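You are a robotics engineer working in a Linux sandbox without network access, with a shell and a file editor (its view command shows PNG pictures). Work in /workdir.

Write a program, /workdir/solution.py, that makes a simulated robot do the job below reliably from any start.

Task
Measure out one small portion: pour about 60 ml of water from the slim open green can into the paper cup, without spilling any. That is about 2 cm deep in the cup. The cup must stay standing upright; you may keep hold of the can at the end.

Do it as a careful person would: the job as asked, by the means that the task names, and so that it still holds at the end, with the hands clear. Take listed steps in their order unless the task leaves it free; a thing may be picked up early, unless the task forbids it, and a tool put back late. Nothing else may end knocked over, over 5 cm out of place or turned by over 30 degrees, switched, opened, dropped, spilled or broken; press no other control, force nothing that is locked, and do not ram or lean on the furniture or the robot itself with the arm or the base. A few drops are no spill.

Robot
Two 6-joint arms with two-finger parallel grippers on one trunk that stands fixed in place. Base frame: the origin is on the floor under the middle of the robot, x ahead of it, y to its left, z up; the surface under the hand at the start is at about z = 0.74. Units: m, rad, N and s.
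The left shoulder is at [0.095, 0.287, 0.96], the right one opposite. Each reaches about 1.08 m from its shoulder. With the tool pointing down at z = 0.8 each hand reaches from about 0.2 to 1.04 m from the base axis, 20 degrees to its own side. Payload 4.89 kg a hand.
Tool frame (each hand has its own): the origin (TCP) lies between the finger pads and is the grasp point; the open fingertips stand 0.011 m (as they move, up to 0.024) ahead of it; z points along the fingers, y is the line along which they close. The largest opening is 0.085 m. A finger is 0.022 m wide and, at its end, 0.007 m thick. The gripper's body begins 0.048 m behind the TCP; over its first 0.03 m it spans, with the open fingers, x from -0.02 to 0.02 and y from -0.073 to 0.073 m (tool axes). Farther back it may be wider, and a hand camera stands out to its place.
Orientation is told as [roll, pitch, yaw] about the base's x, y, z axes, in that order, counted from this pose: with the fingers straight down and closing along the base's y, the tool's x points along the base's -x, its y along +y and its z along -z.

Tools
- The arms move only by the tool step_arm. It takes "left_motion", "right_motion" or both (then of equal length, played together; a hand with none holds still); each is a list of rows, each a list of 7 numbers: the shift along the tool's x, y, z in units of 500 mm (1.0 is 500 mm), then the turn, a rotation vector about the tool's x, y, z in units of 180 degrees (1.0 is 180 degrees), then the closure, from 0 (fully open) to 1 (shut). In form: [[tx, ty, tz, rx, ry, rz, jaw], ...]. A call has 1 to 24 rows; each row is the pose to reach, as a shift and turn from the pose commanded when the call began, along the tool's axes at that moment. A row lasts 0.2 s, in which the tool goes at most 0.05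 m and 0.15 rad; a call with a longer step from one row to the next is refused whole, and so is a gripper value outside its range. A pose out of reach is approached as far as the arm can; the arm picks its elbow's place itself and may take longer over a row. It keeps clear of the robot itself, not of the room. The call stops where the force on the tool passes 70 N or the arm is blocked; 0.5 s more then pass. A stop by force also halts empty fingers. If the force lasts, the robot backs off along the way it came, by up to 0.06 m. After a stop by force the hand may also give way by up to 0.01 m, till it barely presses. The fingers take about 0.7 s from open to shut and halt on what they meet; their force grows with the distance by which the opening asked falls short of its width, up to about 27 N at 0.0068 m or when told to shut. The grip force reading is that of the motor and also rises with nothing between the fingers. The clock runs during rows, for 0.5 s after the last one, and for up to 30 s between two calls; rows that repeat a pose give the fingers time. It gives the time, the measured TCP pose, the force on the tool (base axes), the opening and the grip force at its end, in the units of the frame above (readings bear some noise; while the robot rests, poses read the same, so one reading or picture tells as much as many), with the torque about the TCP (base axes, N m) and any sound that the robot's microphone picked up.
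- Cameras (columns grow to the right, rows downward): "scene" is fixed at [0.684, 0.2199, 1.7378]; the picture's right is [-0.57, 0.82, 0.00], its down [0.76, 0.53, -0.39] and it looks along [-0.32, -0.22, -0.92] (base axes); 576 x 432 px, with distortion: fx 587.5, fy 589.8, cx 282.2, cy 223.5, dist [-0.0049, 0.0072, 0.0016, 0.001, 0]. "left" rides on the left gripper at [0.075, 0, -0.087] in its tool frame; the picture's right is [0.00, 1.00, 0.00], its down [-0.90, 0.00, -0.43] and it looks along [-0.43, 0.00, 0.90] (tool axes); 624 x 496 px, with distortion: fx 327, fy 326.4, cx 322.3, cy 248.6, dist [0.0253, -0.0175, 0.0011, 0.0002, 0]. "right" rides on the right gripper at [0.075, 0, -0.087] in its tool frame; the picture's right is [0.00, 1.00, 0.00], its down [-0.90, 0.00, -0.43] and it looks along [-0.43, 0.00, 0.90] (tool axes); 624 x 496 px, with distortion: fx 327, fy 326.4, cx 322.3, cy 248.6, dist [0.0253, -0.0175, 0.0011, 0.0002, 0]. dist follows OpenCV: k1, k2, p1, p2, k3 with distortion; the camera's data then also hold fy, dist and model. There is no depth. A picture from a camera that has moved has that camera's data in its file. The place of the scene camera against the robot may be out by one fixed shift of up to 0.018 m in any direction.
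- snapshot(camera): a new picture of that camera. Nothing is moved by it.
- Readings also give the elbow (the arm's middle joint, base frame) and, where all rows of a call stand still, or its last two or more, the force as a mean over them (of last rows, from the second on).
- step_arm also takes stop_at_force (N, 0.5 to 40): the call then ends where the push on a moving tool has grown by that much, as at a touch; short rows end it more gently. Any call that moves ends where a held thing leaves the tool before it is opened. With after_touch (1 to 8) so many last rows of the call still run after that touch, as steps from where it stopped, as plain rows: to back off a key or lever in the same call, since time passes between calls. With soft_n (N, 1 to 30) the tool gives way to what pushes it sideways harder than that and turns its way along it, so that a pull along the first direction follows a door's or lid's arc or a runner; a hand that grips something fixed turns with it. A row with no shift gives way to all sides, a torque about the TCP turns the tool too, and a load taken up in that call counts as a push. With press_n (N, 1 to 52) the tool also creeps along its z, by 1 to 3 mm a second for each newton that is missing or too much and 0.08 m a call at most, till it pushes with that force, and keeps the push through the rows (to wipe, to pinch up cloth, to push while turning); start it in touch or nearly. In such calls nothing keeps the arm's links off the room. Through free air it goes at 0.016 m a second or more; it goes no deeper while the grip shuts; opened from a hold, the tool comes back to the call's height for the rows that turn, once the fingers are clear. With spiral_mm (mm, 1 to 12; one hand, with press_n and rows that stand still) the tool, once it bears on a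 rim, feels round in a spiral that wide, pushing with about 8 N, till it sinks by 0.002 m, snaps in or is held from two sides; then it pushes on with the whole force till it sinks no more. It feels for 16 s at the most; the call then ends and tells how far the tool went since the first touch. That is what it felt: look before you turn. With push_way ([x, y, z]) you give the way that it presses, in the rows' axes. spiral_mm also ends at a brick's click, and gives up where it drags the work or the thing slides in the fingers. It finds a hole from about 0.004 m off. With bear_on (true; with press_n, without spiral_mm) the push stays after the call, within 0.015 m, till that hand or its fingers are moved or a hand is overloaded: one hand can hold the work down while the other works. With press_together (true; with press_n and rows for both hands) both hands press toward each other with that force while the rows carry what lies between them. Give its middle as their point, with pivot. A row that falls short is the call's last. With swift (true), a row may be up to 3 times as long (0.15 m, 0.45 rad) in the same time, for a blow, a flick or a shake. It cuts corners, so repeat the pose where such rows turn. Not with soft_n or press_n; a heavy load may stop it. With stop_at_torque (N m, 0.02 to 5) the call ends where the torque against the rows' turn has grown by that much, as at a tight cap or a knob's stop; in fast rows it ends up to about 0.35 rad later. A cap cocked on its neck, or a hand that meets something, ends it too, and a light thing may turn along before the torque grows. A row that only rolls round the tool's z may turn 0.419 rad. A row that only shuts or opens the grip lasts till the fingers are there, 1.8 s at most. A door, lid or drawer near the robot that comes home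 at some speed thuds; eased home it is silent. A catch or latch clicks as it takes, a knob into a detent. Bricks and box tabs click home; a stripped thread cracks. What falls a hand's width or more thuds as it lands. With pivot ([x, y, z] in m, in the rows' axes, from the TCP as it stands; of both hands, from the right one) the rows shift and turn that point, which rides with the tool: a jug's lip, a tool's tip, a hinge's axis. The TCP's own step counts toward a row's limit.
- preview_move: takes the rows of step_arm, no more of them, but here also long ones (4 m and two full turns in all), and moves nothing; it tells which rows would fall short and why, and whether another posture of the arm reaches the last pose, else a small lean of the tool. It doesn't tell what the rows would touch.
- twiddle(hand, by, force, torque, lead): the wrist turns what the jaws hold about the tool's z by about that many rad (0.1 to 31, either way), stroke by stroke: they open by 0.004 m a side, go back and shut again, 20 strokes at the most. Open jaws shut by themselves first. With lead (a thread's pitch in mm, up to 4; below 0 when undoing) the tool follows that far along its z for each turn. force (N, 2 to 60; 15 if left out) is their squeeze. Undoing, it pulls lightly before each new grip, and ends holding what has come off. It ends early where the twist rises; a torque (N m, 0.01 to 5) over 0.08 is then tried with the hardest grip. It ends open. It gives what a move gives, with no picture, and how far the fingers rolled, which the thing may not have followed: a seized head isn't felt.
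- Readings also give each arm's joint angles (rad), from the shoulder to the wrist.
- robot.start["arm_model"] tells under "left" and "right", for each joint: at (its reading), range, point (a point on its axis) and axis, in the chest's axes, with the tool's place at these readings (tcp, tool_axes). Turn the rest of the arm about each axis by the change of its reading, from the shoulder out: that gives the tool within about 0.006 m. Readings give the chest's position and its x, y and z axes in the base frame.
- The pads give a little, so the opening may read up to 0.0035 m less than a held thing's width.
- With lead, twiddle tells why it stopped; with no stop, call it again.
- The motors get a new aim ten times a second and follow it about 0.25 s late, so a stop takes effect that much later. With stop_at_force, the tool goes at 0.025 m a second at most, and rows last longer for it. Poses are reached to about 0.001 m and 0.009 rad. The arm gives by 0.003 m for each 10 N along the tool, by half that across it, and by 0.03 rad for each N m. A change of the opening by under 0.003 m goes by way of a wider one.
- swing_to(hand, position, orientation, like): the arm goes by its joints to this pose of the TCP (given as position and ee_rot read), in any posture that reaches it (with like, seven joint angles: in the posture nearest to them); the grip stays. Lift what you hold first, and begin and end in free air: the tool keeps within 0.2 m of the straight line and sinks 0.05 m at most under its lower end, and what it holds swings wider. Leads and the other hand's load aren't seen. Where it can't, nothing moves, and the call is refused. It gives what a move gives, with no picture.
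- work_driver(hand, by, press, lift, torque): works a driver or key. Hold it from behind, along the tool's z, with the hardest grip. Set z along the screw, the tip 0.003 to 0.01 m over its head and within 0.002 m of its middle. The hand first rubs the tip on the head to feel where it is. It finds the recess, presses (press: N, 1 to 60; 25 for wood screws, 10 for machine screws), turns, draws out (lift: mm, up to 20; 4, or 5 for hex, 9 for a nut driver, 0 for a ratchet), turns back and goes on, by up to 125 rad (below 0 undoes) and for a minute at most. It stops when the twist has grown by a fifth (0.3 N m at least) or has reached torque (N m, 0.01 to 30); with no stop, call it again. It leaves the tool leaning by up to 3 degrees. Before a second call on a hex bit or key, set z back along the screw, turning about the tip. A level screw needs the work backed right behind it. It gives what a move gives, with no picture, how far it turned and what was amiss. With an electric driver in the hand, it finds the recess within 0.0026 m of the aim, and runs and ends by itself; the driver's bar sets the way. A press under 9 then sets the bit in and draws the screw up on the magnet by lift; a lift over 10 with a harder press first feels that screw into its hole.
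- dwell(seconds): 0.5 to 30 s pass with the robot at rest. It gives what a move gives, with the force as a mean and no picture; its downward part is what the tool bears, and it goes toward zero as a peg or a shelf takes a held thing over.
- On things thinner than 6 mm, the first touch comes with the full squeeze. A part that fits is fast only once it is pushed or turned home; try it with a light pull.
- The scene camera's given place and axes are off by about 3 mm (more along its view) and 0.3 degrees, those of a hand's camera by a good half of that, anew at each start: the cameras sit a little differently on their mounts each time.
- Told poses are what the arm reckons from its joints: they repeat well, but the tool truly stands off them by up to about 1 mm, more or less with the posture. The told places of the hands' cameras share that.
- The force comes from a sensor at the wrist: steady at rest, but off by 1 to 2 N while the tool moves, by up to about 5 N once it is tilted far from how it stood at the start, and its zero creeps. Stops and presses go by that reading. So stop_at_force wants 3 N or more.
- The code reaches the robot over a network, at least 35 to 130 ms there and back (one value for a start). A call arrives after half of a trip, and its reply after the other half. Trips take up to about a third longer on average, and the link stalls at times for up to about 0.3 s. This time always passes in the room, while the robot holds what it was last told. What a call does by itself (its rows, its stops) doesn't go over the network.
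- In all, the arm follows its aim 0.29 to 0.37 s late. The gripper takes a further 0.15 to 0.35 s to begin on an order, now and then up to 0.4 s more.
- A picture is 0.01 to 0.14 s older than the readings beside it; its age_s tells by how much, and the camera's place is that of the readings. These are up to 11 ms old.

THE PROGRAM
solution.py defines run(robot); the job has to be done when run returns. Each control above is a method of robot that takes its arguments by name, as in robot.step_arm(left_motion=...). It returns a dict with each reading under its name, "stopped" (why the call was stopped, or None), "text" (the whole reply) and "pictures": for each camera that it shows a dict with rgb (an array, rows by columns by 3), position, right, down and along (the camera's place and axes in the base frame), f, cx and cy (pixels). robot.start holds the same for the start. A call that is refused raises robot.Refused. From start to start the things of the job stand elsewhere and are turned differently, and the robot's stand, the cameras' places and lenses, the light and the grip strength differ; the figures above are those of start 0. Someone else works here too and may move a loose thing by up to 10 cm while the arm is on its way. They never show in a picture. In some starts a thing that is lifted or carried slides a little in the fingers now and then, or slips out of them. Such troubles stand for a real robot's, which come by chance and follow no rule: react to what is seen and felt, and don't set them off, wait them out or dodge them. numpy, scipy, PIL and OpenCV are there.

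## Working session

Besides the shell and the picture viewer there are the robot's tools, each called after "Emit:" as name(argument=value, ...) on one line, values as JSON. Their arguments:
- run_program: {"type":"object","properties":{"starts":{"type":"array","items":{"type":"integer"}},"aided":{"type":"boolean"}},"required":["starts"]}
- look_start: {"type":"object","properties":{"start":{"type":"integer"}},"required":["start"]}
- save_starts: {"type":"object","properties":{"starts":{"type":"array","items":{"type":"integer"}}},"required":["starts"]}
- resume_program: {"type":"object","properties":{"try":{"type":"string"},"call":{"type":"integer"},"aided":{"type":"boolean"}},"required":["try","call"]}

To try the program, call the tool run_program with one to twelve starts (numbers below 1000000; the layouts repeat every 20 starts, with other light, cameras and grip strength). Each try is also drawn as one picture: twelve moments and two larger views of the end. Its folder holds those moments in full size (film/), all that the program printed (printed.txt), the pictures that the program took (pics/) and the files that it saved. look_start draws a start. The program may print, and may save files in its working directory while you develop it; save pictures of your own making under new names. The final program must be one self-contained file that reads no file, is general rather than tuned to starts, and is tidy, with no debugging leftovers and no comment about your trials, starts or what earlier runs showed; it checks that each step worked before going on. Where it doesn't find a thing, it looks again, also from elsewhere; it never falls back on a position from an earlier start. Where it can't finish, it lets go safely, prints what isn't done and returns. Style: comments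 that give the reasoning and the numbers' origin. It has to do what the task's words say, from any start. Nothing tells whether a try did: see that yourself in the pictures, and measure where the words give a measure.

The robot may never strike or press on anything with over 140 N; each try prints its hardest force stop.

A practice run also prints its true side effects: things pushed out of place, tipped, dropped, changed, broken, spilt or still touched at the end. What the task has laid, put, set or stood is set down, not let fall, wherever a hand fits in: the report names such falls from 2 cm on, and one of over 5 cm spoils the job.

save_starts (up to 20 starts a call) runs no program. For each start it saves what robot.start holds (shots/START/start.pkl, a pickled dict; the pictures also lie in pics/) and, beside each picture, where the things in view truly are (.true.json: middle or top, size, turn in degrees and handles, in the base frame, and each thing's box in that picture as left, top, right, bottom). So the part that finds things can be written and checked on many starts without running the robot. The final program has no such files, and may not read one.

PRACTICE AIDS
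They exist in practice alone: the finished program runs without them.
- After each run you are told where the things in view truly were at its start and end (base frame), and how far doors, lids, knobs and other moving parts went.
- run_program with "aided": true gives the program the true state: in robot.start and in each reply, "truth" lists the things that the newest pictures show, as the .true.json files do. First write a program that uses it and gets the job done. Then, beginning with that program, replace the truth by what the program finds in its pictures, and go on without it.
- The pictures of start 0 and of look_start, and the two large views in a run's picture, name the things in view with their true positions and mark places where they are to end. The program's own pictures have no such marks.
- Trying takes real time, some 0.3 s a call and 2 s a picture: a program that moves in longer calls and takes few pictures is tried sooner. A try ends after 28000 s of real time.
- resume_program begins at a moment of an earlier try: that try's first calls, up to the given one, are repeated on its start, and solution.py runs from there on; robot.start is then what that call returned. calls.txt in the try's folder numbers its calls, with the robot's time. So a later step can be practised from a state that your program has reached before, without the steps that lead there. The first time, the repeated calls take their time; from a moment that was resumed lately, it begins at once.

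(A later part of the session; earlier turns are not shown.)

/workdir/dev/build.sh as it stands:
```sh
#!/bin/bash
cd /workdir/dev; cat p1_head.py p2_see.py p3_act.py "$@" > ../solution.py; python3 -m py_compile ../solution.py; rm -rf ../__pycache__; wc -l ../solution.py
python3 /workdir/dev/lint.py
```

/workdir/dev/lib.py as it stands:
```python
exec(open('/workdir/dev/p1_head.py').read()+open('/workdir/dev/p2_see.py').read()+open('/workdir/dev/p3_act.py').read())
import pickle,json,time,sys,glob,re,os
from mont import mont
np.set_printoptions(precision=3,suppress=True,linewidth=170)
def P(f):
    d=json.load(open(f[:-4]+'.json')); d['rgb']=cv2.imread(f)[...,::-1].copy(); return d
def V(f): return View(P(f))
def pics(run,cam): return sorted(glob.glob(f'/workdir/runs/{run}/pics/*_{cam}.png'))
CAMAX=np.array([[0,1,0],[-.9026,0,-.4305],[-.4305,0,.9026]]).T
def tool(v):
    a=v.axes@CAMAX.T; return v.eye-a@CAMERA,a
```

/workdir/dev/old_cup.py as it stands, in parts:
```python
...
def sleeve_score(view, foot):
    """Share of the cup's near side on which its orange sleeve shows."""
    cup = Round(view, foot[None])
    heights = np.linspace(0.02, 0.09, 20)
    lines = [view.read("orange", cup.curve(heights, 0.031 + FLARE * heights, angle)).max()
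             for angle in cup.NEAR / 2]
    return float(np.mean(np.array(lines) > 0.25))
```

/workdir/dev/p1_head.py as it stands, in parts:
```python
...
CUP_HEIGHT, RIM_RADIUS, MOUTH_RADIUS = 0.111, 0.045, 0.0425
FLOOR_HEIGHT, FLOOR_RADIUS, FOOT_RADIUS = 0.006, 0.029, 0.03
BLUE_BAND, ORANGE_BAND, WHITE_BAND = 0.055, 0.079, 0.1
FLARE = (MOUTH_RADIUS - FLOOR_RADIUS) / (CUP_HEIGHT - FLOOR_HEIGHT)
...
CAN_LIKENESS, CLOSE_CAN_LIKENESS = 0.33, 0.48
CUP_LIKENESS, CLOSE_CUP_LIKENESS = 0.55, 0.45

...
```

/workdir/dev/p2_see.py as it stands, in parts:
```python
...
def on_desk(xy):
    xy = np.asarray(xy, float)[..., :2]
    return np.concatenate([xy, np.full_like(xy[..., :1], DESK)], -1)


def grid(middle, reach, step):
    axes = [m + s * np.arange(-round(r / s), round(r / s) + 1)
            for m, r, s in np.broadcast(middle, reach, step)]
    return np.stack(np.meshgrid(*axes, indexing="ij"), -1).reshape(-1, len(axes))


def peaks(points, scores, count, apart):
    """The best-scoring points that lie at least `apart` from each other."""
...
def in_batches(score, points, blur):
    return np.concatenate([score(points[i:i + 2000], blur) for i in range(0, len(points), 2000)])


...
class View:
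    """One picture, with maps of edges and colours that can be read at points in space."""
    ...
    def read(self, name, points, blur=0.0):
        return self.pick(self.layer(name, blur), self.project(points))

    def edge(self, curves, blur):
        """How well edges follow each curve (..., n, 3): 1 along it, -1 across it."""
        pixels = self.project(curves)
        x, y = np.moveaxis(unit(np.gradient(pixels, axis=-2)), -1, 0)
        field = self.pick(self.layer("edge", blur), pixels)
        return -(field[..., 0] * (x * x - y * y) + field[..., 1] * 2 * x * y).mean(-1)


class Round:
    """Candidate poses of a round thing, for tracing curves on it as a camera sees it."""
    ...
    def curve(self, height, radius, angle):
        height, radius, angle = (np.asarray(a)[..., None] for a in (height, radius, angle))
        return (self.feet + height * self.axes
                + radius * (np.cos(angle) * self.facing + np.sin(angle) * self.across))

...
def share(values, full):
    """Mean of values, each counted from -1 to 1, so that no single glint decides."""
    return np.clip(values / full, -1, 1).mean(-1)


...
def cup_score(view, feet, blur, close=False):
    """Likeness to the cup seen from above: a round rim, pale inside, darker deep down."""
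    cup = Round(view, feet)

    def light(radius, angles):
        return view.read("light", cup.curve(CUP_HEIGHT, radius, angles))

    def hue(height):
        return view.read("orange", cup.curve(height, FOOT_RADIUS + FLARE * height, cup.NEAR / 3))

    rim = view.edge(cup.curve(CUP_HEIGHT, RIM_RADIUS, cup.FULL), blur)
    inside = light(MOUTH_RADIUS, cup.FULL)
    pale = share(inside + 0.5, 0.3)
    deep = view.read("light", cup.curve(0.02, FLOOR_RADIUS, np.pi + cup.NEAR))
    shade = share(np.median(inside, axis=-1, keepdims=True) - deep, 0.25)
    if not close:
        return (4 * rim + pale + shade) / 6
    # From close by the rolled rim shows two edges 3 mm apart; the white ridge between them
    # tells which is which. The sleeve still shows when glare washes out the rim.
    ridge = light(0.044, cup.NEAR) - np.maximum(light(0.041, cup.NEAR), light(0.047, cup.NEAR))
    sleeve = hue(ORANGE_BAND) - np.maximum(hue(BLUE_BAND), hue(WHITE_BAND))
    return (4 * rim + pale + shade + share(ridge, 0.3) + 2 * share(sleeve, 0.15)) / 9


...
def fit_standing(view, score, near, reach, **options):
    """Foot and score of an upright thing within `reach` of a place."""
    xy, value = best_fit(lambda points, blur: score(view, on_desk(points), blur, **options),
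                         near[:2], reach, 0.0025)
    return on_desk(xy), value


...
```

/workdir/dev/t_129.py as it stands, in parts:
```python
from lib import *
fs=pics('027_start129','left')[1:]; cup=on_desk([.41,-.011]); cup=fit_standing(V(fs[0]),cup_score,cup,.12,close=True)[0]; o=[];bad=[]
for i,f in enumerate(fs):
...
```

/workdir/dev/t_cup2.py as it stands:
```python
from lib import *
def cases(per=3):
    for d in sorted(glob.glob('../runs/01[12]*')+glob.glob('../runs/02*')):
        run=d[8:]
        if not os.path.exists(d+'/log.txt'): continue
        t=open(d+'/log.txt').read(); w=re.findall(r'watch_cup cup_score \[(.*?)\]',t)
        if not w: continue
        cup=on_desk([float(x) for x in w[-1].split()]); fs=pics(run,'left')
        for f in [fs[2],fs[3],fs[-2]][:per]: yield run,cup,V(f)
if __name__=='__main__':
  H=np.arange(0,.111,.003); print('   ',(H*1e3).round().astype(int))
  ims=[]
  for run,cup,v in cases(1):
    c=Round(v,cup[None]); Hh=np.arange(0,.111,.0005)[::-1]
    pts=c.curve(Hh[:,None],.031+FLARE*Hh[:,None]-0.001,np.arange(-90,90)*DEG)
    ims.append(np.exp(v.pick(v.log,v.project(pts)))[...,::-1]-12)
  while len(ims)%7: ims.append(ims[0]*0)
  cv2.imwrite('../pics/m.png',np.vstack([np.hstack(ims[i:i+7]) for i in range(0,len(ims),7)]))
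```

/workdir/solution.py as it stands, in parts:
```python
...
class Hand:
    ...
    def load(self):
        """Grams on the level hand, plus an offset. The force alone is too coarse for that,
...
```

```bash
cd /workdir/dev; cat > t_glare.py <<'E'
from t_cup2 import *
from multiprocessing import Pool
def new_score(view,feet,blur,close=True):
    cup=Round(view,feet); ring=cup.curve(CUP_HEIGHT,RIM_RADIUS,cup.FULL)
    if 'burnt' not in view.maps:
        view.maps['burnt']=cv2.erode((np.min(view.picture['rgb'],-1)>=245).astype(np.float32),np.ones((5,5)))
    rim=view.edge(ring,blur); b=np.minimum(view.read('burnt',ring).mean(-1),.5)
    return cup_score(view,feet,blur,close=True)+4*rim*(1/(1-b)-1)/9
C=[(r,c,v.picture) for r,c,v in cases(3) if not r.startswith('021')][::3]+[(r,c,v.picture) for r,c,v in cases(3) if r.startswith('024')][2::3]
c129=fit_standing(V(pics('027_start129','left')[1]),cup_score,on_desk([.41,-.011]),.01,close=True)[0]
J=[(r,c,p,g) for r,c,p in C for g in (1,1.6,2.0)]+[('129',c129,P(f),g) for f in pics('027_start129','left')[1:13] for g in (1.001,1.2)]
def one(j):
    r,c,p,g=j; p=dict(p); p['rgb']=np.clip(p['rgb']*float(g),0,255).astype(np.uint8); v=View(p); out=[]
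    for fn in (functools.partial(cup_score,close=True),new_score):
        f,s=fit_standing(v,fn,c,.02); 
        near=fn(v,on_desk(grid(c[:2],.003,.0005)),0).max()
        pts=on_desk(grid(c[:2],.2,.004)); pts=pts[np.linalg.norm(pts-c,axis=1)>.035]
        neg=max(x[1] if np.linalg.norm(x[0]-c)>.02 else 0 for x in (fit_standing(v,fn,q,.003) for q in peaks(pts,in_batches(functools.partial(fn,v),pts,2.),4,.02)))
        out+=[s,near,np.linalg.norm(f-c)*1e3,neg]
    return out
R=np.array(Pool(2).map(one,J)); G=np.array([j[3] for j in J])
for g in sorted(set(G)):
    x=R[G==g]
    for n,k in (('old',0),('new',4)): print(g,len(x),n,'true min/10%%/med %s'%np.percentile(x[:,k+1],[0,10,50]),'off>5mm',(x[:,k+2]>5).sum(),'max off %.0f'%x[:,k+2].max(),'best-near %.2f'%(x[:,k]-x[:,k+1]).max(),'false max %.2f'%x[:,k+3].max())
E
timeout 560 python3 t_glare.py
```

```text
Traceback (most recent call last):
  File "/workdir/dev/t_glare.py", line 9, in <module>
    C=[(r,c,v.picture) for r,c,v in cases(3) if not r.startswith('021')][::3]+[(r,c,v.picture) for r,c,v in cases(3) if r.startswith('024')][2::3]
                                    ~~~~~^^^
  File "/workdir/dev/t_cup2.py", line 9, in cases
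    for f in [fs[2],fs[3],fs[-2]][:per]: yield run,cup,V(f)
              ~~^^^
IndexError: list index out of range
```

```bash
cd /workdir/dev; sed -i 's/^        for f in \[fs\[2\]/        if len(fs)<5: continue\n&/' t_cup2.py; timeout 570 python3 t_glare.py
```

```text
1.0 35 old true min/10%/med [0.588 0.746 0.774] off>5mm 0 max off 1 best-near 0.01 false max 0.38
1.0 35 new true min/10%/med [0.683 0.746 0.774] off>5mm 0 max off 1 best-near 0.01 false max 0.38
1.001 12 old true min/10%/med [0.463 0.482 0.5  ] off>5mm 1 max off 8 best-near 0.02 false max 0.44
1.001 12 new true min/10%/med [0.482 0.514 0.549] off>5mm 3 max off 8 best-near 0.03 false max 0.45
1.2 12 old true min/10%/med [0.42  0.437 0.452] off>5mm 3 max off 8 best-near 0.05 false max 0.39
1.2 12 new true min/10%/med [0.426 0.45  0.47 ] off>5mm 10 max off 8 best-near 0.12 false max 0.43
1.6 35 old true min/10%/med [0.435 0.504 0.575] off>5mm 0 max off 2 best-near 0.00 false max 0.40
1.6 35 new true min/10%/med [0.452 0.568 0.638] off>5mm 2 max off 8 best-near 0.03 false max 0.44
2.0 35 old true min/10%/med [0.372 0.417 0.497] off>5mm 4 max off 8 best-near 0.02 false max 0.42
2.0 35 new true min/10%/med [0.389 0.435 0.546] off>5mm 7 max off 10 best-near 0.06 false max 0.44
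```

```bash
cd /workdir/dev; cat > t_sl.py <<'E'
from t_cup2 import *
H=np.arange(0,.112,.002); E=[];S=[]; RR=np.arange(-.002,.0051,.001)
for r,c,v in cases(1):
    if r.startswith('021'): continue
    R=Round(v,c[None]); E.append([v.edge(R.curve(h,FOOT_RADIUS+FLARE*h,R.NEAR*.7),0)[0] for h in H])
    S.append([[v.read(n,R.curve(h,FOOT_RADIUS+FLARE*h,R.NEAR*.5)).mean() for h in H] for n in ('light','orange')])
E=np.array(E);S=np.array(S)
for i,h in enumerate(H):
    if h>.014: print('%3.0f e %.2f/%.2f l %.2f o %.2f'%(h*1e3,np.median(E[:,i]),E[:,i].min(),np.median(S[:,0,i]),np.median(S[:,1,i])),end=' |\n' if i%4==3 else ' | ')
E
python3 t_sl.py
```

```text
 16 e 0.76/0.64 l -0.47 o 0.20 |  18 e 0.76/0.57 l -0.51 o 0.25 |  20 e 0.76/0.49 l -0.53 o 0.29 |  22 e 0.74/0.46 l -0.56 o 0.33 |
 24 e 0.68/0.42 l -0.57 o 0.36 |  26 e 0.60/0.41 l -0.58 o 0.37 |  28 e 0.55/0.43 l -0.58 o 0.39 |  30 e 0.57/0.32 l -0.58 o 0.38 |
 32 e 0.59/0.22 l -0.58 o 0.38 |  34 e 0.65/0.22 l -0.57 o 0.37 |  36 e 0.71/0.35 l -0.58 o 0.35 |  38 e 0.77/0.52 l -0.60 o 0.31 |
 40 e 0.79/0.57 l -0.64 o 0.27 |  42 e 0.80/0.53 l -0.69 o 0.21 |  44 e 0.78/0.47 l -0.73 o 0.14 |  46 e 0.73/0.39 l -0.78 o 0.08 |
 48 e 0.70/0.28 l -0.81 o 0.03 |  50 e 0.64/0.33 l -0.82 o -0.02 |  52 e 0.52/0.33 l -0.84 o -0.06 |  54 e 0.47/0.23 l -0.87 o -0.07 |
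 56 e 0.54/0.13 l -0.88 o -0.06 |  58 e 0.59/0.32 l -0.88 o -0.03 |  60 e 0.68/0.56 l -0.88 o 0.01 |  62 e 0.72/0.57 l -0.85 o 0.08 |
 64 e 0.78/0.58 l -0.78 o 0.16 |  66 e 0.78/0.54 l -0.72 o 0.23 |  68 e 0.77/0.56 l -0.65 o 0.29 |  70 e 0.75/0.50 l -0.60 o 0.35 |
 72 e 0.69/0.42 l -0.56 o 0.39 |  74 e 0.59/0.32 l -0.53 o 0.43 |  76 e 0.45/0.27 l -0.52 o 0.46 |  78 e 0.39/0.26 l -0.52 o 0.48 |
 80 e 0.35/0.22 l -0.52 o 0.49 |  82 e 0.41/0.23 l -0.53 o 0.48 |  84 e 0.45/0.36 l -0.55 o 0.46 |  86 e 0.56/0.39 l -0.55 o 0.44 |
 88 e 0.66/0.45 l -0.53 o 0.38 |  90 e 0.70/0.54 l -0.46 o 0.29 |  92 e 0.69/0.61 l -0.41 o 0.23 |  94 e 0.70/0.55 l -0.37 o 0.18 |
 96 e 0.67/0.48 l -0.33 o 0.12 |  98 e 0.64/0.40 l -0.30 o 0.09 | 100 e 0.69/0.45 l -0.27 o 0.06 | 102 e 0.71/0.55 l -0.24 o 0.05 |
104 e 0.74/0.67 l -0.19 o 0.03 | 106 e 0.76/0.68 l -0.14 o 0.01 | 108 e 0.75/0.62 l -0.08 o -0.01 | 110 e 0.66/0.46 l -0.02 o -0.02 |
```

```bash
cd /workdir/dev; cat > t_glare.py <<'E'
from t_cup2 import *
from multiprocessing import Pool
def mk(span,ws,two):
  def score(view,feet,blur):
    cup=Round(view,feet)
    light=lambda r,a: view.read("light",cup.curve(CUP_HEIGHT,r,a))
    hue=lambda h: view.read("orange",cup.curve(h,FOOT_RADIUS+FLARE*h,cup.NEAR*span))
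    rim=view.edge(cup.curve(CUP_HEIGHT,RIM_RADIUS,cup.FULL),blur); inside=light(MOUTH_RADIUS,cup.FULL); pale=share(inside+.5,.3)
    deep=view.read("light",cup.curve(.02,FLOOR_RADIUS,np.pi+cup.NEAR)); shade=share(np.median(inside,axis=-1,keepdims=True)-deep,.25)
    ridge=light(.044,cup.NEAR)-np.maximum(light(.041,cup.NEAR),light(.047,cup.NEAR))
    top=np.minimum(hue(ORANGE_BAND),hue(.03)) if two else hue(ORANGE_BAND)
    sleeve=top-np.maximum(hue(BLUE_BAND),hue(WHITE_BAND))
    return (4*rim+pale+shade+share(ridge,.3)+ws*share(sleeve,.15))/(7+ws)
  return score
F={'old':mk(1/3,2,0),'wide':mk(.7,2,0),'wide two 4':mk(.7,4,1),'wider two 4':mk(.9,4,1)}
A=[(r,c,v.picture) for r,c,v in cases(3) if not r.startswith('021')]; C=A[::5]
c129=fit_standing(V(pics('027_start129','left')[1]),cup_score,on_desk([.41,-.011]),.01,close=True)[0]
J=[(r,c,p,g) for r,c,p in C for g in (.5,1,2.0)]+[('129',c129,P(f),g) for f in pics('027_start129','left')[1:13] for g in (1.001,1.2)]
def one(j):
    r,c,p,g=j; p=dict(p); p['rgb']=np.clip(p['rgb']*float(g),0,255).astype(np.uint8); v=View(p); out=[]
    for fn in F.values():
        f,s=fit_standing(v,fn,c,.02); near=fn(v,on_desk(grid(c[:2],.003,.0005)),0).max()
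        pts=on_desk(grid(c[:2],.2,.004)); pts=pts[np.linalg.norm(pts-c,axis=1)>.035]
        neg=max(x[1] if np.linalg.norm(x[0]-c)>.02 else 0 for x in (fit_standing(v,fn,q,.003) for q in peaks(pts,in_batches(functools.partial(fn,v),pts,2.),4,.02)))
        out.append([s,near,np.linalg.norm(f-c)*1e3,neg])
    return out
R=np.array(Pool(2).map(one,J)); G=np.array([j[3] for j in J])
for k,n in enumerate(F):
    for g in sorted(set(G)):
        x=R[G==g,k]; print(n,g,len(x),'true',np.percentile(x[:,1],[0,50]),'off>5:',(x[:,2]>5).sum(),'max %.1f'%x[:,2].max(),'false %.2f'%x[:,3].max())
E
timeout 575 python3 t_glare.py
```

```text
old 0.5 17 true [0.724 0.768] off>5: 0 max 0.7 false 0.34
old 1.0 17 true [0.727 0.773] off>5: 0 max 0.7 false 0.36
old 1.001 12 true [0.463 0.5  ] off>5: 1 max 8.1 false 0.44
old 1.2 12 true [0.42  0.452] off>5: 3 max 7.9 false 0.39
old 2.0 17 true [0.407 0.497] off>5: 1 max 8.0 false 0.40
wide 0.5 17 true [0.644 0.752] off>5: 0 max 0.6 false 0.30
wide 1.0 17 true [0.651 0.758] off>5: 0 max 0.6 false 0.31
wide 1.001 12 true [0.45  0.493] off>5: 0 max 1.9 false 0.36
wide 1.2 12 true [0.395 0.432] off>5: 0 max 2.0 false 0.35
wide 2.0 17 true [0.338 0.469] off>5: 0 max 1.3 false 0.31
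wide two 4 0.5 17 true [0.588 0.736] off>5: 0 max 0.6 false 0.21
wide two 4 1.0 17 true [0.59  0.742] off>5: 0 max 0.6 false 0.21
wide two 4 1.001 12 true [0.522 0.58 ] off>5: 0 max 1.7 false 0.32
wide two 4 1.2 12 true [0.391 0.488] off>5: 0 max 2.1 false 0.34
wide two 4 2.0 17 true [0.324 0.504] off>5: 0 max 1.2 false 0.29
wider two 4 0.5 17 true [0.525 0.616] off>5: 0 max 0.7 false 0.20
wider two 4 1.0 17 true [0.525 0.616] off>5: 0 max 0.9 false 0.21
wider two 4 1.001 12 true [0.379 0.448] off>5: 0 max 1.5 false 0.28
wider two 4 1.2 12 true [0.281 0.361] off>5: 0 max 1.6 false 0.29
wider two 4 2.0 17 true [0.237 0.377] off>5: 0 max 1.2 false 0.21
```

```bash
cd /workdir/dev; sed -i "s/^F=.*/F={'.5':mk(.5,4,1),'.6':mk(.6,4,1)}/" t_glare.py; timeout 575 python3 t_glare.py
```

```text
.5 0.5 17 true [0.733 0.806] off>5: 0 max 0.7 false 0.21
.5 1.0 17 true [0.742 0.807] off>5: 0 max 0.7 false 0.21
.5 1.001 12 true [0.553 0.584] off>5: 0 max 2.0 false 0.30
.5 1.2 12 true [0.517 0.541] off>5: 0 max 2.1 false 0.33
.5 2.0 17 true [0.473 0.551] off>5: 0 max 1.8 false 0.27
.6 0.5 17 true [0.663 0.784] off>5: 0 max 0.7 false 0.21
.6 1.0 17 true [0.671 0.802] off>5: 0 max 0.7 false 0.21
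.6 1.001 12 true [0.55  0.582] off>5: 0 max 2.0 false 0.31
.6 1.2 12 true [0.456 0.529] off>5: 0 max 2.1 false 0.33
.6 2.0 17 true [0.388 0.539] off>5: 0 max 1.1 false 0.23
```

```bash
cd /workdir/dev; python3 - <<'E'
def sub(f,*pairs):
    s=open(f).read()
    for a,b in pairs:
        assert s.count(a)==1,a; s=s.replace(a,b)
    open(f,'w').write(s)
sub('p1_head.py',("BLUE_BAND, ORANGE_BAND, WHITE_BAND = 0.055, 0.079, 0.1","LOWER_ORANGE, BLUE_BAND, UPPER_ORANGE, WHITE_BAND = 0.03, 0.055, 0.079, 0.1"),
 ("CUP_LIKENESS, CLOSE_CUP_LIKENESS = 0.55, 0.45","CUP_LIKENESS, CLOSE_CUP_LIKENESS = 0.55, 0.4"))
sub('p2_see.py',("cup.NEAR / 3","cup.NEAR / 2"),
 ("""    # tells which is which. The sleeve still shows when glare washes out the rim.
""","""    # tells which is which. The sleeve counts as much as the rim, which glare can wash out.
"""),
 ("""    sleeve = hue(ORANGE_BAND) - np.maximum(hue(BLUE_BAND), hue(WHITE_BAND))
    return (4 * rim + pale + shade + share(ridge, 0.3) + 2 * share(sleeve, 0.15)) / 9
""","""    sleeve = (np.minimum(hue(LOWER_ORANGE), hue(UPPER_ORANGE))
              - np.maximum(hue(BLUE_BAND), hue(WHITE_BAND)))
    return (4 * rim + pale + shade + share(ridge, 0.3) + 4 * share(sleeve, 0.15)) / 11
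"""))
E
./build.sh; awk 'length>100' ../solution.py
cat > t_all.py <<'E'
from lib import *
T={}
for s in range(20):
    for f in glob.glob(f'../shots/{s}/pics/*.true.json'):
        j=json.load(open(f))
        for x in (j['things'] if isinstance(j,dict) else j):
            if x['name']=='paper cup': T[s]=on_desk(x['centre'])
if __name__=='__main__':
  for d in sorted(glob.glob('../runs/02[567]_*')):
    s=int(d.split('start')[1]); fs=pics(d[8:],'left'); fs=[fs[3],fs[-12],fs[-4],fs[-1]]
    R=[fit_standing(V(f),cup_score,T[s%20],.02,close=True) for f in fs]
    print('%d:%.2f/%.0f'%(s,min(r[1] for r in R),max(np.linalg.norm(r[0]-R[0][0]) for r in R)*1e3),end=' ')
E
python3 t_all.py
```

```text
909 ../solution.py
60:0.74/0 62:0.80/1 64:0.77/0 65:0.76/1 67:0.80/1 69:0.78/1 71:0.79/0 73:0.78/1 75:0.80/0 77:0.79/1 101:0.82/1 103:0.76/1 106:0.77/0 112:0.81/1 114:0.55/1 118:0.79/1 80:0.77/0 82:0.76/0 87:0.81/0 93:0.80/1 96:0.80/0 99:0.79/0 124:0.78/0 125:0.82/0 128:0.78/0 129:0.55/1 130:0.77/0 131:0.78/0 135:0.81/0 137:0.78/0 
```

Emit:
run_program(starts=[129])

```text
start 129: the program ran to its end; ended at 152 s after 105 calls; force stops 0; side effects: none; picture: runs/028_start129/film.png
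truly, at the start (base frame, m): open slim can middle [0.714, -0.079, 0.817], turned -143.0 degrees; paper cup middle [0.41, -0.011, 0.796], turned 87.0 degrees; back sanitizer bottle pump middle [0.579, 0.37, 0.942], slid to -0.0 (shut 0.0, open 0.013); front sanitizer bottle pump middle [0.55, 0.462, 0.95], slid to -0.0 (shut 0.0, open 0.013); back sanitizer bottle middle [0.582, 0.372, 0.831], turned -160.0 degrees; marker cap middle [0.58, 0.269, 0.75], turned 46.0 degrees; front sanitizer bottle middle [0.547, 0.459, 0.835], turned 172.0 degrees; marker middle [0.613, 0.235, 0.749], turned 46.0 degrees; escape key middle [0.644, 0.148, 0.759], slid to 0.0 (shut 0.0, open 0.003); tick key middle [0.632, 0.13, 0.758], slid to 0.0 (shut 0.0, open 0.003); one key middle [0.647, 0.119, 0.758], slid to 0.0 (shut 0.0, open 0.003); tab key middle [0.625, 0.112, 0.757], slid to 0.0 (shut 0.0, open 0.003); function one key middle [0.676, 0.127, 0.759], slid to 0.0 (shut 0.0, open 0.003); plastic fork middle [0.686, 0.188, 0.744], turned 139.0 degrees; two key middle [0.663, 0.108, 0.758], slid to 0.0 (shut 0.0, open 0.003); caps key middle [0.616, 0.094, 0.756], slid to 0.0 (shut 0.0, open 0.003)
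truly, at the end (base frame, m): open slim can middle [0.529, -0.161, 0.859], turned -142.0 degrees; paper cup middle [0.41, -0.011, 0.796], turned 87.0 degrees; alt key middle [0.63, 0.039, 0.754], slid to 0.0 (shut 0.0, open 0.003); back sanitizer bottle pump middle [0.579, 0.37, 0.942], slid to -0.0 (shut 0.0, open 0.013); space key middle [0.689, -0.001, 0.754], slid to 0.0 (shut 0.0, open 0.003); function key middle [0.611, 0.052, 0.754], slid to 0.0 (shut 0.0, open 0.003); control key middle [0.591, 0.066, 0.754], slid to 0.0 (shut 0.0, open 0.003); letter c key middle [0.667, 0.037, 0.755], slid to 0.0 (shut 0.0, open 0.003); letter v key middle [0.682, 0.027, 0.755], slid to 0.0 (shut 0.0, open 0.003); letter x key middle [0.651, 0.048, 0.755], slid to 0.0 (shut 0.0, open 0.003); letter b key middle [0.698, 0.016, 0.755], slid to 0.0 (shut 0.0, open 0.003); letter z key middle [0.635, 0.059, 0.755], slid to 0.0 (shut 0.0, open 0.003); letter n key middle [0.714, 0.005, 0.755], slid to 0.0 (shut 0.0, open 0.003); second alt key middle [0.748, -0.041, 0.754], slid to 0.0 (shut 0.0, open 0.003); shift key middle [0.61, 0.076, 0.755], slid to 0.0 (shut 0.0, open 0.003); letter m key middle [0.729, -0.005, 0.755], slid to 0.0 (shut 0.0, open 0.003)
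truly, parts that move: back sanitizer bottle pump slides from 0 (shut) to 13 (open) mm: -0 at the start, -0 to -0 on the way, -0 at the end; front sanitizer bottle pump slides from 0 (shut) to 13 (open) mm: -0 at the start, -0 to -0 on the way, -0 at the end; escape key slides from 0 (shut) to 3 (open) mm: 0 at the start, 0 to 0 on the way, 0 at the end; tick key slides from 0 (shut) to 3 (open) mm: 0 at the start, 0 to 0 on the way, 0 at the end; one key slides from 0 (shut) to 3 (open) mm: 0 at the start, 0 to 0 on the way, 0 at the end; tab key slides from 0 (shut) to 3 (open) mm: 0 at the start, 0 to 0 on the way, 0 at the end; function one key slides from 0 (shut) to 3 (open) mm: 0 at the start, 0 to 0 on the way, 0 at the end; two key slides from 0 (shut) to 3 (open) mm: 0 at the start, 0 to 0 on the way, 0 at the end
Poured about 58 ml, going by the water line.
```

Emit:
run_program(starts=[154,174,140,141,143,145,146,147,148,152,156,159])

```text
start 154: the program ran to its end; ended at 167 s after 135 calls; force stops 0; side effects: none; picture: runs/029_start154/film.png
truly, at the start (base frame, m): open slim can middle [0.664, -0.03, 0.817], turned -143.0 degrees; paper cup middle [0.236, 0.267, 0.796], turned -135.0 degrees; back sanitizer bottle pump middle [0.529, 0.42, 0.942], slid to -0.0 (shut 0.0, open 0.013); front sanitizer bottle pump middle [0.5, 0.511, 0.95], slid to -0.0 (shut 0.0, open 0.013); back sanitizer bottle middle [0.533, 0.421, 0.831], turned -160.0 degrees; front sanitizer bottle middle [0.497, 0.509, 0.835], turned 172.0 degrees; marker cap middle [0.53, 0.319, 0.75], turned 46.0 degrees; acrylic pen tray middle [0.748, 0.444, 0.764], turned -157.0 degrees; marker middle [0.564, 0.285, 0.749], turned 46.0 degrees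; escape key middle [0.594, 0.198, 0.759], slid to 0.0 (shut 0.0, open 0.003); plastic fork middle [0.636, 0.238, 0.744], turned 138.0 degrees; function key middle [0.561, 0.102, 0.754], slid to 0.0 (shut 0.0, open 0.003); alt key middle [0.58, 0.089, 0.754], slid to 0.0 (shut 0.0, open 0.003); control key middle [0.541, 0.116, 0.754], slid to 0.0 (shut 0.0, open 0.003); letter z key middle [0.585, 0.109, 0.755], slid to 0.0 (shut 0.0, open 0.003); shift key middle [0.56, 0.126, 0.755], slid to 0.0 (shut 0.0, open 0.003)
truly, at the end (base frame, m): open slim can middle [0.415, 0.208, 0.857], turned -111.0 degrees; paper cup middle [0.236, 0.267, 0.796], turned -135.0 degrees; control key middle [0.541, 0.116, 0.754], slid to 0.0 (shut 0.0, open 0.003); marker cap middle [0.53, 0.319, 0.75], turned 46.0 degrees; caps key middle [0.566, 0.144, 0.756], slid to 0.0 (shut 0.0, open 0.003); tab key middle [0.575, 0.161, 0.757], slid to 0.0 (shut 0.0, open 0.003); tick key middle [0.582, 0.18, 0.758], slid to 0.0 (shut 0.0, open 0.003); shift key middle [0.56, 0.126, 0.755], slid to 0.0 (shut 0.0, open 0.003); marker middle [0.564, 0.285, 0.749], turned 46.0 degrees; escape key middle [0.594, 0.198, 0.759], slid to 0.0 (shut 0.0, open 0.003); function key middle [0.561, 0.102, 0.754], slid to 0.0 (shut 0.0, open 0.003); one key middle [0.598, 0.169, 0.758], slid to 0.0 (shut 0.0, open 0.003); letter q key middle [0.595, 0.148, 0.757], slid to 0.0 (shut 0.0, open 0.003); letter a key middle [0.588, 0.13, 0.756], slid to 0.0 (shut 0.0, open 0.003); letter z key middle [0.585, 0.109, 0.755], slid to 0.0 (shut 0.0, open 0.003); back sanitizer bottle pump middle [0.529, 0.42, 0.942], slid to -0.0 (shut 0.0, open 0.013)
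truly, parts that move: back sanitizer bottle pump slides from 0 (shut) to 13 (open) mm: -0 at the start, -0 to -0 on the way, -0 at the end; front sanitizer bottle pump slides from 0 (shut) to 13 (open) mm: -0 at the start, -0 to -0 on the way, -0 at the end; escape key slides from 0 (shut) to 3 (open) mm: 0 at the start, 0 to 0 on the way, 0 at the end; function key slides from 0 (shut) to 3 (open) mm: 0 at the start, 0 to 0 on the way, 0 at the end; alt key slides from 0 (shut) to 3 (open) mm: 0 at the start, 0 to 0 on the way, 0 at the end; control key slides from 0 (shut) to 3 (open) mm: 0 at the start, 0 to 0 on the way, 0 at the end; letter z key slides from 0 (shut) to 3 (open) mm: 0 at the start, 0 to 0 on the way, 0 at the end; shift key slides from 0 (shut) to 3 (open) mm: 0 at the start, 0 to 0 on the way, 0 at the end
Poured about 55 ml, going by the water line.

start 174: the program ran to its end; ended at 165 s after 124 calls; force stops 0; side effects: none; picture: runs/029_start174/film.png
truly, at the start (base frame, m): open slim can middle [0.664, -0.029, 0.817], turned -143.0 degrees; paper cup middle [0.236, 0.267, 0.796], turned -135.0 degrees; back sanitizer bottle pump middle [0.529, 0.42, 0.942], slid to -0.0 (shut 0.0, open 0.013); front sanitizer bottle pump middle [0.5, 0.512, 0.95], slid to -0.0 (shut 0.0, open 0.013); back sanitizer bottle middle [0.532, 0.422, 0.831], turned -160.0 degrees; front sanitizer bottle middle [0.497, 0.509, 0.835], turned 172.0 degrees; space key middle [0.639, 0.049, 0.754], slid to 0.0 (shut 0.0, open 0.003); second alt key middle [0.698, 0.009, 0.754], slid to 0.0 (shut 0.0, open 0.003); system key middle [0.718, -0.004, 0.754], slid to 0.0 (shut 0.0, open 0.003); letter n key middle [0.664, 0.055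, 0.755], slid to 0.0 (shut 0.0, open 0.003); letter b key middle [0.648, 0.066, 0.755], slid to 0.0 (shut 0.0, open 0.003); letter m key middle [0.679, 0.045, 0.755], slid to 0.0 (shut 0.0, open 0.003); alt key middle [0.58, 0.089, 0.754], slid to 0.0 (shut 0.0, open 0.003); letter v key middle [0.632, 0.077, 0.755], slid to 0.0 (shut 0.0, open 0.003); comma key middle [0.695, 0.034, 0.755], slid to 0.0 (shut 0.0, open 0.003); letter c key middle [0.617, 0.087, 0.755], slid to 0.0 (shut 0.0, open 0.003)
truly, at the end (base frame, m): open slim can middle [0.411, 0.192, 0.858], turned -118.0 degrees; paper cup middle [0.236, 0.267, 0.796], turned -135.0 degrees; control key middle [0.541, 0.116, 0.754], slid to 0.0 (shut 0.0, open 0.003); caps key middle [0.566, 0.144, 0.756], slid to 0.0 (shut 0.0, open 0.003); shift key middle [0.56, 0.126, 0.755], slid to 0.0 (shut 0.0, open 0.003); tab key middle [0.575, 0.162, 0.757], slid to 0.0 (shut 0.0, open 0.003); tick key middle [0.582, 0.18, 0.758], slid to 0.0 (shut 0.0, open 0.003); marker cap middle [0.53, 0.319, 0.75], turned 46.0 degrees; function key middle [0.561, 0.102, 0.754], slid to 0.0 (shut 0.0, open 0.003); escape key middle [0.594, 0.198, 0.759], slid to 0.0 (shut 0.0, open 0.003); marker middle [0.563, 0.285, 0.749], turned 46.0 degrees; one key middle [0.597, 0.169, 0.758], slid to 0.0 (shut 0.0, open 0.003); letter a key middle [0.588, 0.13, 0.756], slid to 0.0 (shut 0.0, open 0.003); letter q key middle [0.595, 0.148, 0.757], slid to 0.0 (shut 0.0, open 0.003); letter z key middle [0.585, 0.109, 0.755], slid to 0.0 (shut 0.0, open 0.003); back sanitizer bottle pump middle [0.529, 0.42, 0.942], slid to -0.0 (shut 0.0, open 0.013)
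truly, parts that move: back sanitizer bottle pump slides from 0 (shut) to 13 (open) mm: -0 at the start, -0 to -0 on the way, -0 at the end; front sanitizer bottle pump slides from 0 (shut) to 13 (open) mm: -0 at the start, -0 to -0 on the way, -0 at the end; space key slides from 0 (shut) to 3 (open) mm: 0 at the start, 0 to 0 on the way, 0 at the end; second alt key slides from 0 (shut) to 3 (open) mm: 0 at the start, 0 to 0 on the way, 0 at the end; system key slides from 0 (shut) to 3 (open) mm: 0 at the start, 0 to 0 on the way, 0 at the end; letter n key slides from 0 (shut) to 3 (open) mm: 0 at the start, 0 to 0 on the way, 0 at the end; letter b key slides from 0 (shut) to 3 (open) mm: 0 at the start, 0 to 0 on the way, 0 at the end; letter m key slides from 0 (shut) to 3 (open) mm: 0 at the start, 0 to 0 on the way, 0 at the end
Poured about 55 ml, going by the water line.

start 140: the program ran to its end; ended at 165 s after 114 calls; force stops 0; side effects: none; picture: runs/029_start140/film.png
truly, at the start (base frame, m): open slim can middle [0.664, -0.029, 0.817], turned -143.0 degrees; paper cup middle [0.428, 0.154, 0.796], turned 125.0 degrees; back sanitizer bottle pump middle [0.529, 0.42, 0.942], slid to -0.0 (shut 0.0, open 0.013); front sanitizer bottle pump middle [0.5, 0.512, 0.95], slid to -0.0 (shut 0.0, open 0.013); back sanitizer bottle middle [0.532, 0.422, 0.831], turned -160.0 degrees; marker cap middle [0.53, 0.319, 0.75], turned 46.0 degrees; marker middle [0.563, 0.285, 0.749], turned 46.0 degrees; escape key middle [0.594, 0.198, 0.759], slid to 0.0 (shut 0.0, open 0.003); tick key middle [0.582, 0.18, 0.758], slid to 0.0 (shut 0.0, open 0.003); front sanitizer bottle middle [0.497, 0.509, 0.835], turned 172.0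 degrees; tab key middle [0.575, 0.162, 0.757], slid to 0.0 (shut 0.0, open 0.003); one key middle [0.597, 0.169, 0.758], slid to 0.0 (shut 0.0, open 0.003); caps key middle [0.566, 0.144, 0.756], slid to 0.0 (shut 0.0, open 0.003); function one key middle [0.626, 0.177, 0.759], slid to 0.0 (shut 0.0, open 0.003); letter q key middle [0.595, 0.148, 0.757], slid to 0.0 (shut 0.0, open 0.003); two key middle [0.613, 0.158, 0.758], slid to 0.0 (shut 0.0, open 0.003)
truly, at the end (base frame, m): open slim can middle [0.543, 0.004, 0.858], turned -148.0 degrees; paper cup middle [0.428, 0.154, 0.796], turned 125.0 degrees; alt key middle [0.58, 0.089, 0.754], slid to 0.0 (shut 0.0, open 0.003); function key middle [0.561, 0.102, 0.754], slid to 0.0 (shut 0.0, open 0.003); space key middle [0.639, 0.049, 0.754], slid to 0.0 (shut 0.0, open 0.003); letter x key middle [0.601, 0.098, 0.755], slid to 0.0 (shut 0.0, open 0.003); letter c key middle [0.617, 0.087, 0.755], slid to 0.0 (shut 0.0, open 0.003); letter z key middle [0.585, 0.109, 0.755], slid to 0.0 (shut 0.0, open 0.003); control key middle [0.541, 0.116, 0.754], slid to 0.0 (shut 0.0, open 0.003); letter v key middle [0.632, 0.077, 0.755], slid to 0.0 (shut 0.0, open 0.003); letter b key middle [0.648, 0.066, 0.755], slid to 0.0 (shut 0.0, open 0.003); shift key middle [0.56, 0.126, 0.755], slid to 0.0 (shut 0.0, open 0.003); letter d key middle [0.619, 0.108, 0.756], slid to 0.0 (shut 0.0, open 0.003); letter s key middle [0.604, 0.119, 0.756], slid to 0.0 (shut 0.0, open 0.003); letter f key middle [0.635, 0.098, 0.756], slid to 0.0 (shut 0.0, open 0.003); letter n key middle [0.664, 0.055, 0.755], slid to 0.0 (shut 0.0, open 0.003)
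truly, parts that move: back sanitizer bottle pump slides from 0 (shut) to 13 (open) mm: -0 at the start, -0 to -0 on the way, -0 at the end; front sanitizer bottle pump slides from 0 (shut) to 13 (open) mm: -0 at the start, -0 to -0 on the way, -0 at the end; escape key slides from 0 (shut) to 3 (open) mm: 0 at the start, 0 to 0 on the way, 0 at the end; tick key slides from 0 (shut) to 3 (open) mm: 0 at the start, 0 to 0 on the way, 0 at the end; tab key slides from 0 (shut) to 3 (open) mm: 0 at the start, 0 to 0 on the way, 0 at the end; one key slides from 0 (shut) to 3 (open) mm: 0 at the start, 0 to 0 on the way, 0 at the end; caps key slides from 0 (shut) to 3 (open) mm: 0 at the start, 0 to 0 on the way, 0 at the end; function one key slides from 0 (shut) to 3 (open) mm: 0 at the start, 0 to 0 on the way, 0 at the end
Poured about 58 ml, going by the water line.

start 141: the program ran to its end; ended at 179 s after 128 calls; force stops 0; side effects: none; picture: runs/029_start141/film.png
truly, at the start (base frame, m): open slim can middle [0.664, -0.079, 0.817], turned -143.0 degrees; paper cup middle [0.437, 0.236, 0.796], turned -170.0 degrees; back sanitizer bottle pump middle [0.529, 0.37, 0.942], slid to -0.0 (shut 0.0, open 0.013); front sanitizer bottle pump middle [0.5, 0.462, 0.95], slid to -0.0 (shut 0.0, open 0.013); back sanitizer bottle middle [0.532, 0.372, 0.831], turned -160.0 degrees; front sanitizer bottle middle [0.497, 0.459, 0.835], turned 172.0 degrees; marker cap middle [0.53, 0.269, 0.75], turned 46.0 degrees; marker middle [0.563, 0.235, 0.749], turned 46.0 degrees; escape key middle [0.594, 0.148, 0.759], slid to 0.0 (shut 0.0, open 0.003); tick key middle [0.582, 0.13, 0.758], slid to 0.0 (shut 0.0, open 0.003); one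 key middle [0.597, 0.119, 0.758], slid to 0.0 (shut 0.0, open 0.003); plastic fork middle [0.636, 0.188, 0.744], turned 139.0 degrees; tab key middle [0.575, 0.112, 0.757], slid to 0.0 (shut 0.0, open 0.003); function one key middle [0.626, 0.127, 0.759], slid to 0.0 (shut 0.0, open 0.003); space key middle [0.639, -0.001, 0.754], slid to 0.0 (shut 0.0, open 0.003); two key middle [0.613, 0.108, 0.758], slid to 0.0 (shut 0.0, open 0.003)
truly, at the end (base frame, m): open slim can middle [0.491, 0.055, 0.857], turned -172.0 degrees; paper cup middle [0.437, 0.236, 0.796], turned -170.0 degrees; control key middle [0.541, 0.066, 0.754], slid to 0.0 (shut 0.0, open 0.003); function key middle [0.561, 0.052, 0.754], slid to 0.0 (shut 0.0, open 0.003); shift key middle [0.56, 0.076, 0.755], slid to 0.0 (shut 0.0, open 0.003); caps key middle [0.566, 0.094, 0.756], slid to 0.0 (shut 0.0, open 0.003); alt key middle [0.58, 0.039, 0.754], slid to 0.0 (shut 0.0, open 0.003); letter z key middle [0.585, 0.059, 0.755], slid to 0.0 (shut 0.0, open 0.003); letter a key middle [0.588, 0.08, 0.756], slid to 0.0 (shut 0.0, open 0.003); tab key middle [0.575, 0.112, 0.757], slid to 0.0 (shut 0.0, open 0.003); letter x key middle [0.601, 0.048, 0.755], slid to 0.0 (shut 0.0, open 0.003); letter q key middle [0.595, 0.098, 0.757], slid to 0.0 (shut 0.0, open 0.003); letter s key middle [0.604, 0.069, 0.756], slid to 0.0 (shut 0.0, open 0.003); tick key middle [0.582, 0.13, 0.758], slid to 0.0 (shut 0.0, open 0.003); one key middle [0.597, 0.119, 0.758], slid to 0.0 (shut 0.0, open 0.003); letter w key middle [0.61, 0.087, 0.757], slid to 0.0 (shut 0.0, open 0.003)
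truly, parts that move: back sanitizer bottle pump slides from 0 (shut) to 13 (open) mm: -0 at the start, -0 to -0 on the way, -0 at the end; front sanitizer bottle pump slides from 0 (shut) to 13 (open) mm: -0 at the start, -0 to -0 on the way, -0 at the end; escape key slides from 0 (shut) to 3 (open) mm: 0 at the start, 0 to 0 on the way, 0 at the end; tick key slides from 0 (shut) to 3 (open) mm: 0 at the start, 0 to 0 on the way, 0 at the end; one key slides from 0 (shut) to 3 (open) mm: 0 at the start, 0 to 0 on the way, 0 at the end; tab key slides from 0 (shut) to 3 (open) mm: 0 at the start, 0 to 0 on the way, 0 at the end; function one key slides from 0 (shut) to 3 (open) mm: 0 at the start, 0 to 0 on the way, 0 at the end; space key slides from 0 (shut) to 3 (open) mm: 0 at the start, 0 to 0 on the way, 0 at the end
Poured about 58 ml, going by the water line.

start 143: the program ran to its end; ended at 189 s after 131 calls; force stops 0; side effects: none; picture: runs/029_start143/film.png
truly, at the start (base frame, m): open slim can middle [0.714, -0.08, 0.817], turned -143.0 degrees; paper cup middle [0.39, -0.059, 0.796], turned 170.0 degrees; back sanitizer bottle pump middle [0.579, 0.37, 0.942], slid to -0.0 (shut 0.0, open 0.013); front sanitizer bottle pump middle [0.55, 0.461, 0.95], slid to -0.0 (shut 0.0, open 0.013); control key middle [0.591, 0.066, 0.754], slid to 0.0 (shut 0.0, open 0.003); shift key middle [0.61, 0.076, 0.755], slid to 0.0 (shut 0.0, open 0.003); caps key middle [0.616, 0.094, 0.756], slid to 0.0 (shut 0.0, open 0.003); tab key middle [0.625, 0.111, 0.757], slid to 0.0 (shut 0.0, open 0.003); function key middle [0.611, 0.052, 0.754], slid to 0.0 (shut 0.0, open 0.003); tick key middle [0.632, 0.13, 0.758], slid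 to 0.0 (shut 0.0, open 0.003); letter a key middle [0.638, 0.08, 0.756], slid to 0.0 (shut 0.0, open 0.003); escape key middle [0.644, 0.148, 0.759], slid to 0.0 (shut 0.0, open 0.003); letter q key middle [0.645, 0.098, 0.757], slid to 0.0 (shut 0.0, open 0.003); one key middle [0.648, 0.119, 0.758], slid to 0.0 (shut 0.0, open 0.003); letter z key middle [0.635, 0.058, 0.755], slid to 0.0 (shut 0.0, open 0.003); alt key middle [0.63, 0.039, 0.754], slid to 0.0 (shut 0.0, open 0.003)
truly, at the end (base frame, m): open slim can middle [0.533, -0.182, 0.86], turned -132.0 degrees; paper cup middle [0.39, -0.059, 0.796], turned 170.0 degrees; front sanitizer bottle pump middle [0.55, 0.461, 0.95], slid to -0.0 (shut 0.0, open 0.013); back sanitizer bottle pump middle [0.579, 0.37, 0.942], slid to -0.0 (shut 0.0, open 0.013); space key middle [0.689, -0.001, 0.754], slid to 0.0 (shut 0.0, open 0.003); alt key middle [0.63, 0.039, 0.754], slid to 0.0 (shut 0.0, open 0.003); function key middle [0.611, 0.052, 0.754], slid to 0.0 (shut 0.0, open 0.003); control key middle [0.591, 0.066, 0.754], slid to 0.0 (shut 0.0, open 0.003); letter v key middle [0.682, 0.026, 0.755], slid to 0.0 (shut 0.0, open 0.003); letter c key middle [0.667, 0.037, 0.755], slid to 0.0 (shut 0.0, open 0.003); letter b key middle [0.698, 0.016, 0.755], slid to 0.0 (shut 0.0, open 0.003); second alt key middle [0.748, -0.041, 0.754], slid to 0.0 (shut 0.0, open 0.003); letter x key middle [0.651, 0.048, 0.755], slid to 0.0 (shut 0.0, open 0.003); letter n key middle [0.714, 0.005, 0.755], slid to 0.0 (shut 0.0, open 0.003); letter z key middle [0.635, 0.058, 0.755], slid to 0.0 (shut 0.0, open 0.003); letter m key middle [0.729, -0.006, 0.755], slid to 0.0 (shut 0.0, open 0.003)
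truly, parts that move: back sanitizer bottle pump slides from 0 (shut) to 13 (open) mm: -0 at the start, -0 to -0 on the way, -0 at the end; front sanitizer bottle pump slides from 0 (shut) to 13 (open) mm: -0 at the start, -0 to -0 on the way, -0 at the end; control key slides from 0 (shut) to 3 (open) mm: 0 at the start, 0 to 0 on the way, 0 at the end; shift key slides from 0 (shut) to 3 (open) mm: 0 at the start, 0 to 0 on the way, 0 at the end; caps key slides from 0 (shut) to 3 (open) mm: 0 at the start, 0 to 0 on the way, 0 at the end; tab key slides from 0 (shut) to 3 (open) mm: 0 at the start, 0 to 0 on the way, 0 at the end; function key slides from 0 (shut) to 3 (open) mm: 0 at the start, 0 to 0 on the way, 0 at the end; tick key slides from 0 (shut) to 3 (open) mm: 0 at the start, 0 to 0 on the way, 0 at the end
Poured about 65 ml, going by the water line.

start 145: the program ran to its end; ended at 165 s after 119 calls; force stops 0; side effects: none; picture: runs/029_start145/film.png
truly, at the start (base frame, m): open slim can middle [0.664, -0.13, 0.817], turned -143.0 degrees; paper cup middle [0.414, 0.231, 0.796], turned 135.0 degrees; back sanitizer bottle pump middle [0.529, 0.32, 0.942], slid to -0.0 (shut 0.0, open 0.013); front sanitizer bottle pump middle [0.5, 0.411, 0.95], slid to -0.0 (shut 0.0, open 0.013); back sanitizer bottle middle [0.533, 0.321, 0.831], turned -160.0 degrees; front sanitizer bottle middle [0.497, 0.409, 0.835], turned 172.0 degrees; marker cap middle [0.53, 0.219, 0.75], turned 46.0 degrees; marker middle [0.564, 0.185, 0.749], turned 46.0 degrees; escape key middle [0.594, 0.098, 0.759], slid to 0.0 (shut 0.0, open 0.003); tick key middle [0.582, 0.08, 0.758], slid to 0.0 (shut 0.0, open 0.003); plastic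 fork middle [0.636, 0.138, 0.744], turned 138.0 degrees; function one key middle [0.626, 0.076, 0.759], slid to 0.0 (shut 0.0, open 0.003); one key middle [0.598, 0.069, 0.758], slid to 0.0 (shut 0.0, open 0.003); tab key middle [0.575, 0.061, 0.757], slid to 0.0 (shut 0.0, open 0.003); acrylic pen tray middle [0.748, 0.344, 0.764], turned -157.0 degrees; two key middle [0.613, 0.058, 0.758], slid to 0.0 (shut 0.0, open 0.003)
truly, at the end (base frame, m): open slim can middle [0.493, 0.061, 0.86], turned -162.0 degrees; paper cup middle [0.414, 0.231, 0.796], turned 135.0 degrees; control key middle [0.541, 0.016, 0.754], slid to 0.0 (shut 0.0, open 0.003); caps key middle [0.566, 0.044, 0.756], slid to 0.0 (shut 0.0, open 0.003); shift key middle [0.56, 0.026, 0.755], slid to 0.0 (shut 0.0, open 0.003); tab key middle [0.575, 0.061, 0.757], slid to 0.0 (shut 0.0, open 0.003); tick key middle [0.582, 0.08, 0.758], slid to 0.0 (shut 0.0, open 0.003); function key middle [0.561, 0.002, 0.754], slid to 0.0 (shut 0.0, open 0.003); letter a key middle [0.588, 0.03, 0.756], slid to 0.0 (shut 0.0, open 0.003); letter q key middle [0.595, 0.048, 0.757], slid to 0.0 (shut 0.0, open 0.003); one key middle [0.598, 0.069, 0.758], slid to 0.0 (shut 0.0, open 0.003); escape key middle [0.594, 0.098, 0.759], slid to 0.0 (shut 0.0, open 0.003); letter z key middle [0.585, 0.009, 0.755], slid to 0.0 (shut 0.0, open 0.003); alt key middle [0.58, -0.011, 0.754], slid to 0.0 (shut 0.0, open 0.003); two key middle [0.613, 0.058, 0.758], slid to 0.0 (shut 0.0, open 0.003); letter s key middle [0.604, 0.019, 0.756], slid to 0.0 (shut 0.0, open 0.003)
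truly, parts that move: back sanitizer bottle pump slides from 0 (shut) to 13 (open) mm: -0 at the start, -0 to -0 on the way, -0 at the end; front sanitizer bottle pump slides from 0 (shut) to 13 (open) mm: -0 at the start, -0 to -0 on the way, -0 at the end; escape key slides from 0 (shut) to 3 (open) mm: 0 at the start, 0 to 0 on the way, 0 at the end; tick key slides from 0 (shut) to 3 (open) mm: 0 at the start, 0 to 0 on the way, 0 at the end; function one key slides from 0 (shut) to 3 (open) mm: 0 at the start, 0 to 0 on the way, 0 at the end; one key slides from 0 (shut) to 3 (open) mm: 0 at the start, 0 to 0 on the way, 0 at the end; tab key slides from 0 (shut) to 3 (open) mm: 0 at the start, 0 to 0 on the way, 0 at the end; two key slides from 0 (shut) to 3 (open) mm: 0 at the start, 0 to 0 on the way, 0 at the end
Poured about 58 ml, going by the water line.

start 146: the program ran to its end; ended at 164 s after 121 calls; force stops 0; side effects: none; picture: runs/029_start146/film.png
truly, at the start (base frame, m): open slim can middle [0.664, -0.03, 0.817], turned -143.0 degrees; paper cup middle [0.226, 0.085, 0.796], turned -175.0 degrees; back sanitizer bottle pump middle [0.529, 0.42, 0.942], slid to -0.0 (shut 0.0, open 0.013); front sanitizer bottle pump middle [0.5, 0.511, 0.95], slid to -0.0 (shut 0.0, open 0.013); back sanitizer bottle middle [0.533, 0.421, 0.831], turned -160.0 degrees; front sanitizer bottle middle [0.497, 0.509, 0.835], turned 172.0 degrees; marker cap middle [0.53, 0.319, 0.75], turned 46.0 degrees; marker middle [0.564, 0.285, 0.749], turned 46.0 degrees; chair left armrest middle [0.495, -0.404, 0.752], slid to 0.065 (shut 0.0, open 0.07); escape key middle [0.594, 0.198, 0.759], slid to 0.0 (shut 0.0, open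 0.003); plastic fork middle [0.636, 0.238, 0.744], turned 138.0 degrees; tick key middle [0.582, 0.18, 0.758], slid to 0.0 (shut 0.0, open 0.003); function one key middle [0.626, 0.176, 0.759], slid to 0.0 (shut 0.0, open 0.003); one key middle [0.598, 0.169, 0.758], slid to 0.0 (shut 0.0, open 0.003); tab key middle [0.575, 0.161, 0.757], slid to 0.0 (shut 0.0, open 0.003); function two key middle [0.641, 0.166, 0.759], slid to 0.0 (shut 0.0, open 0.003)
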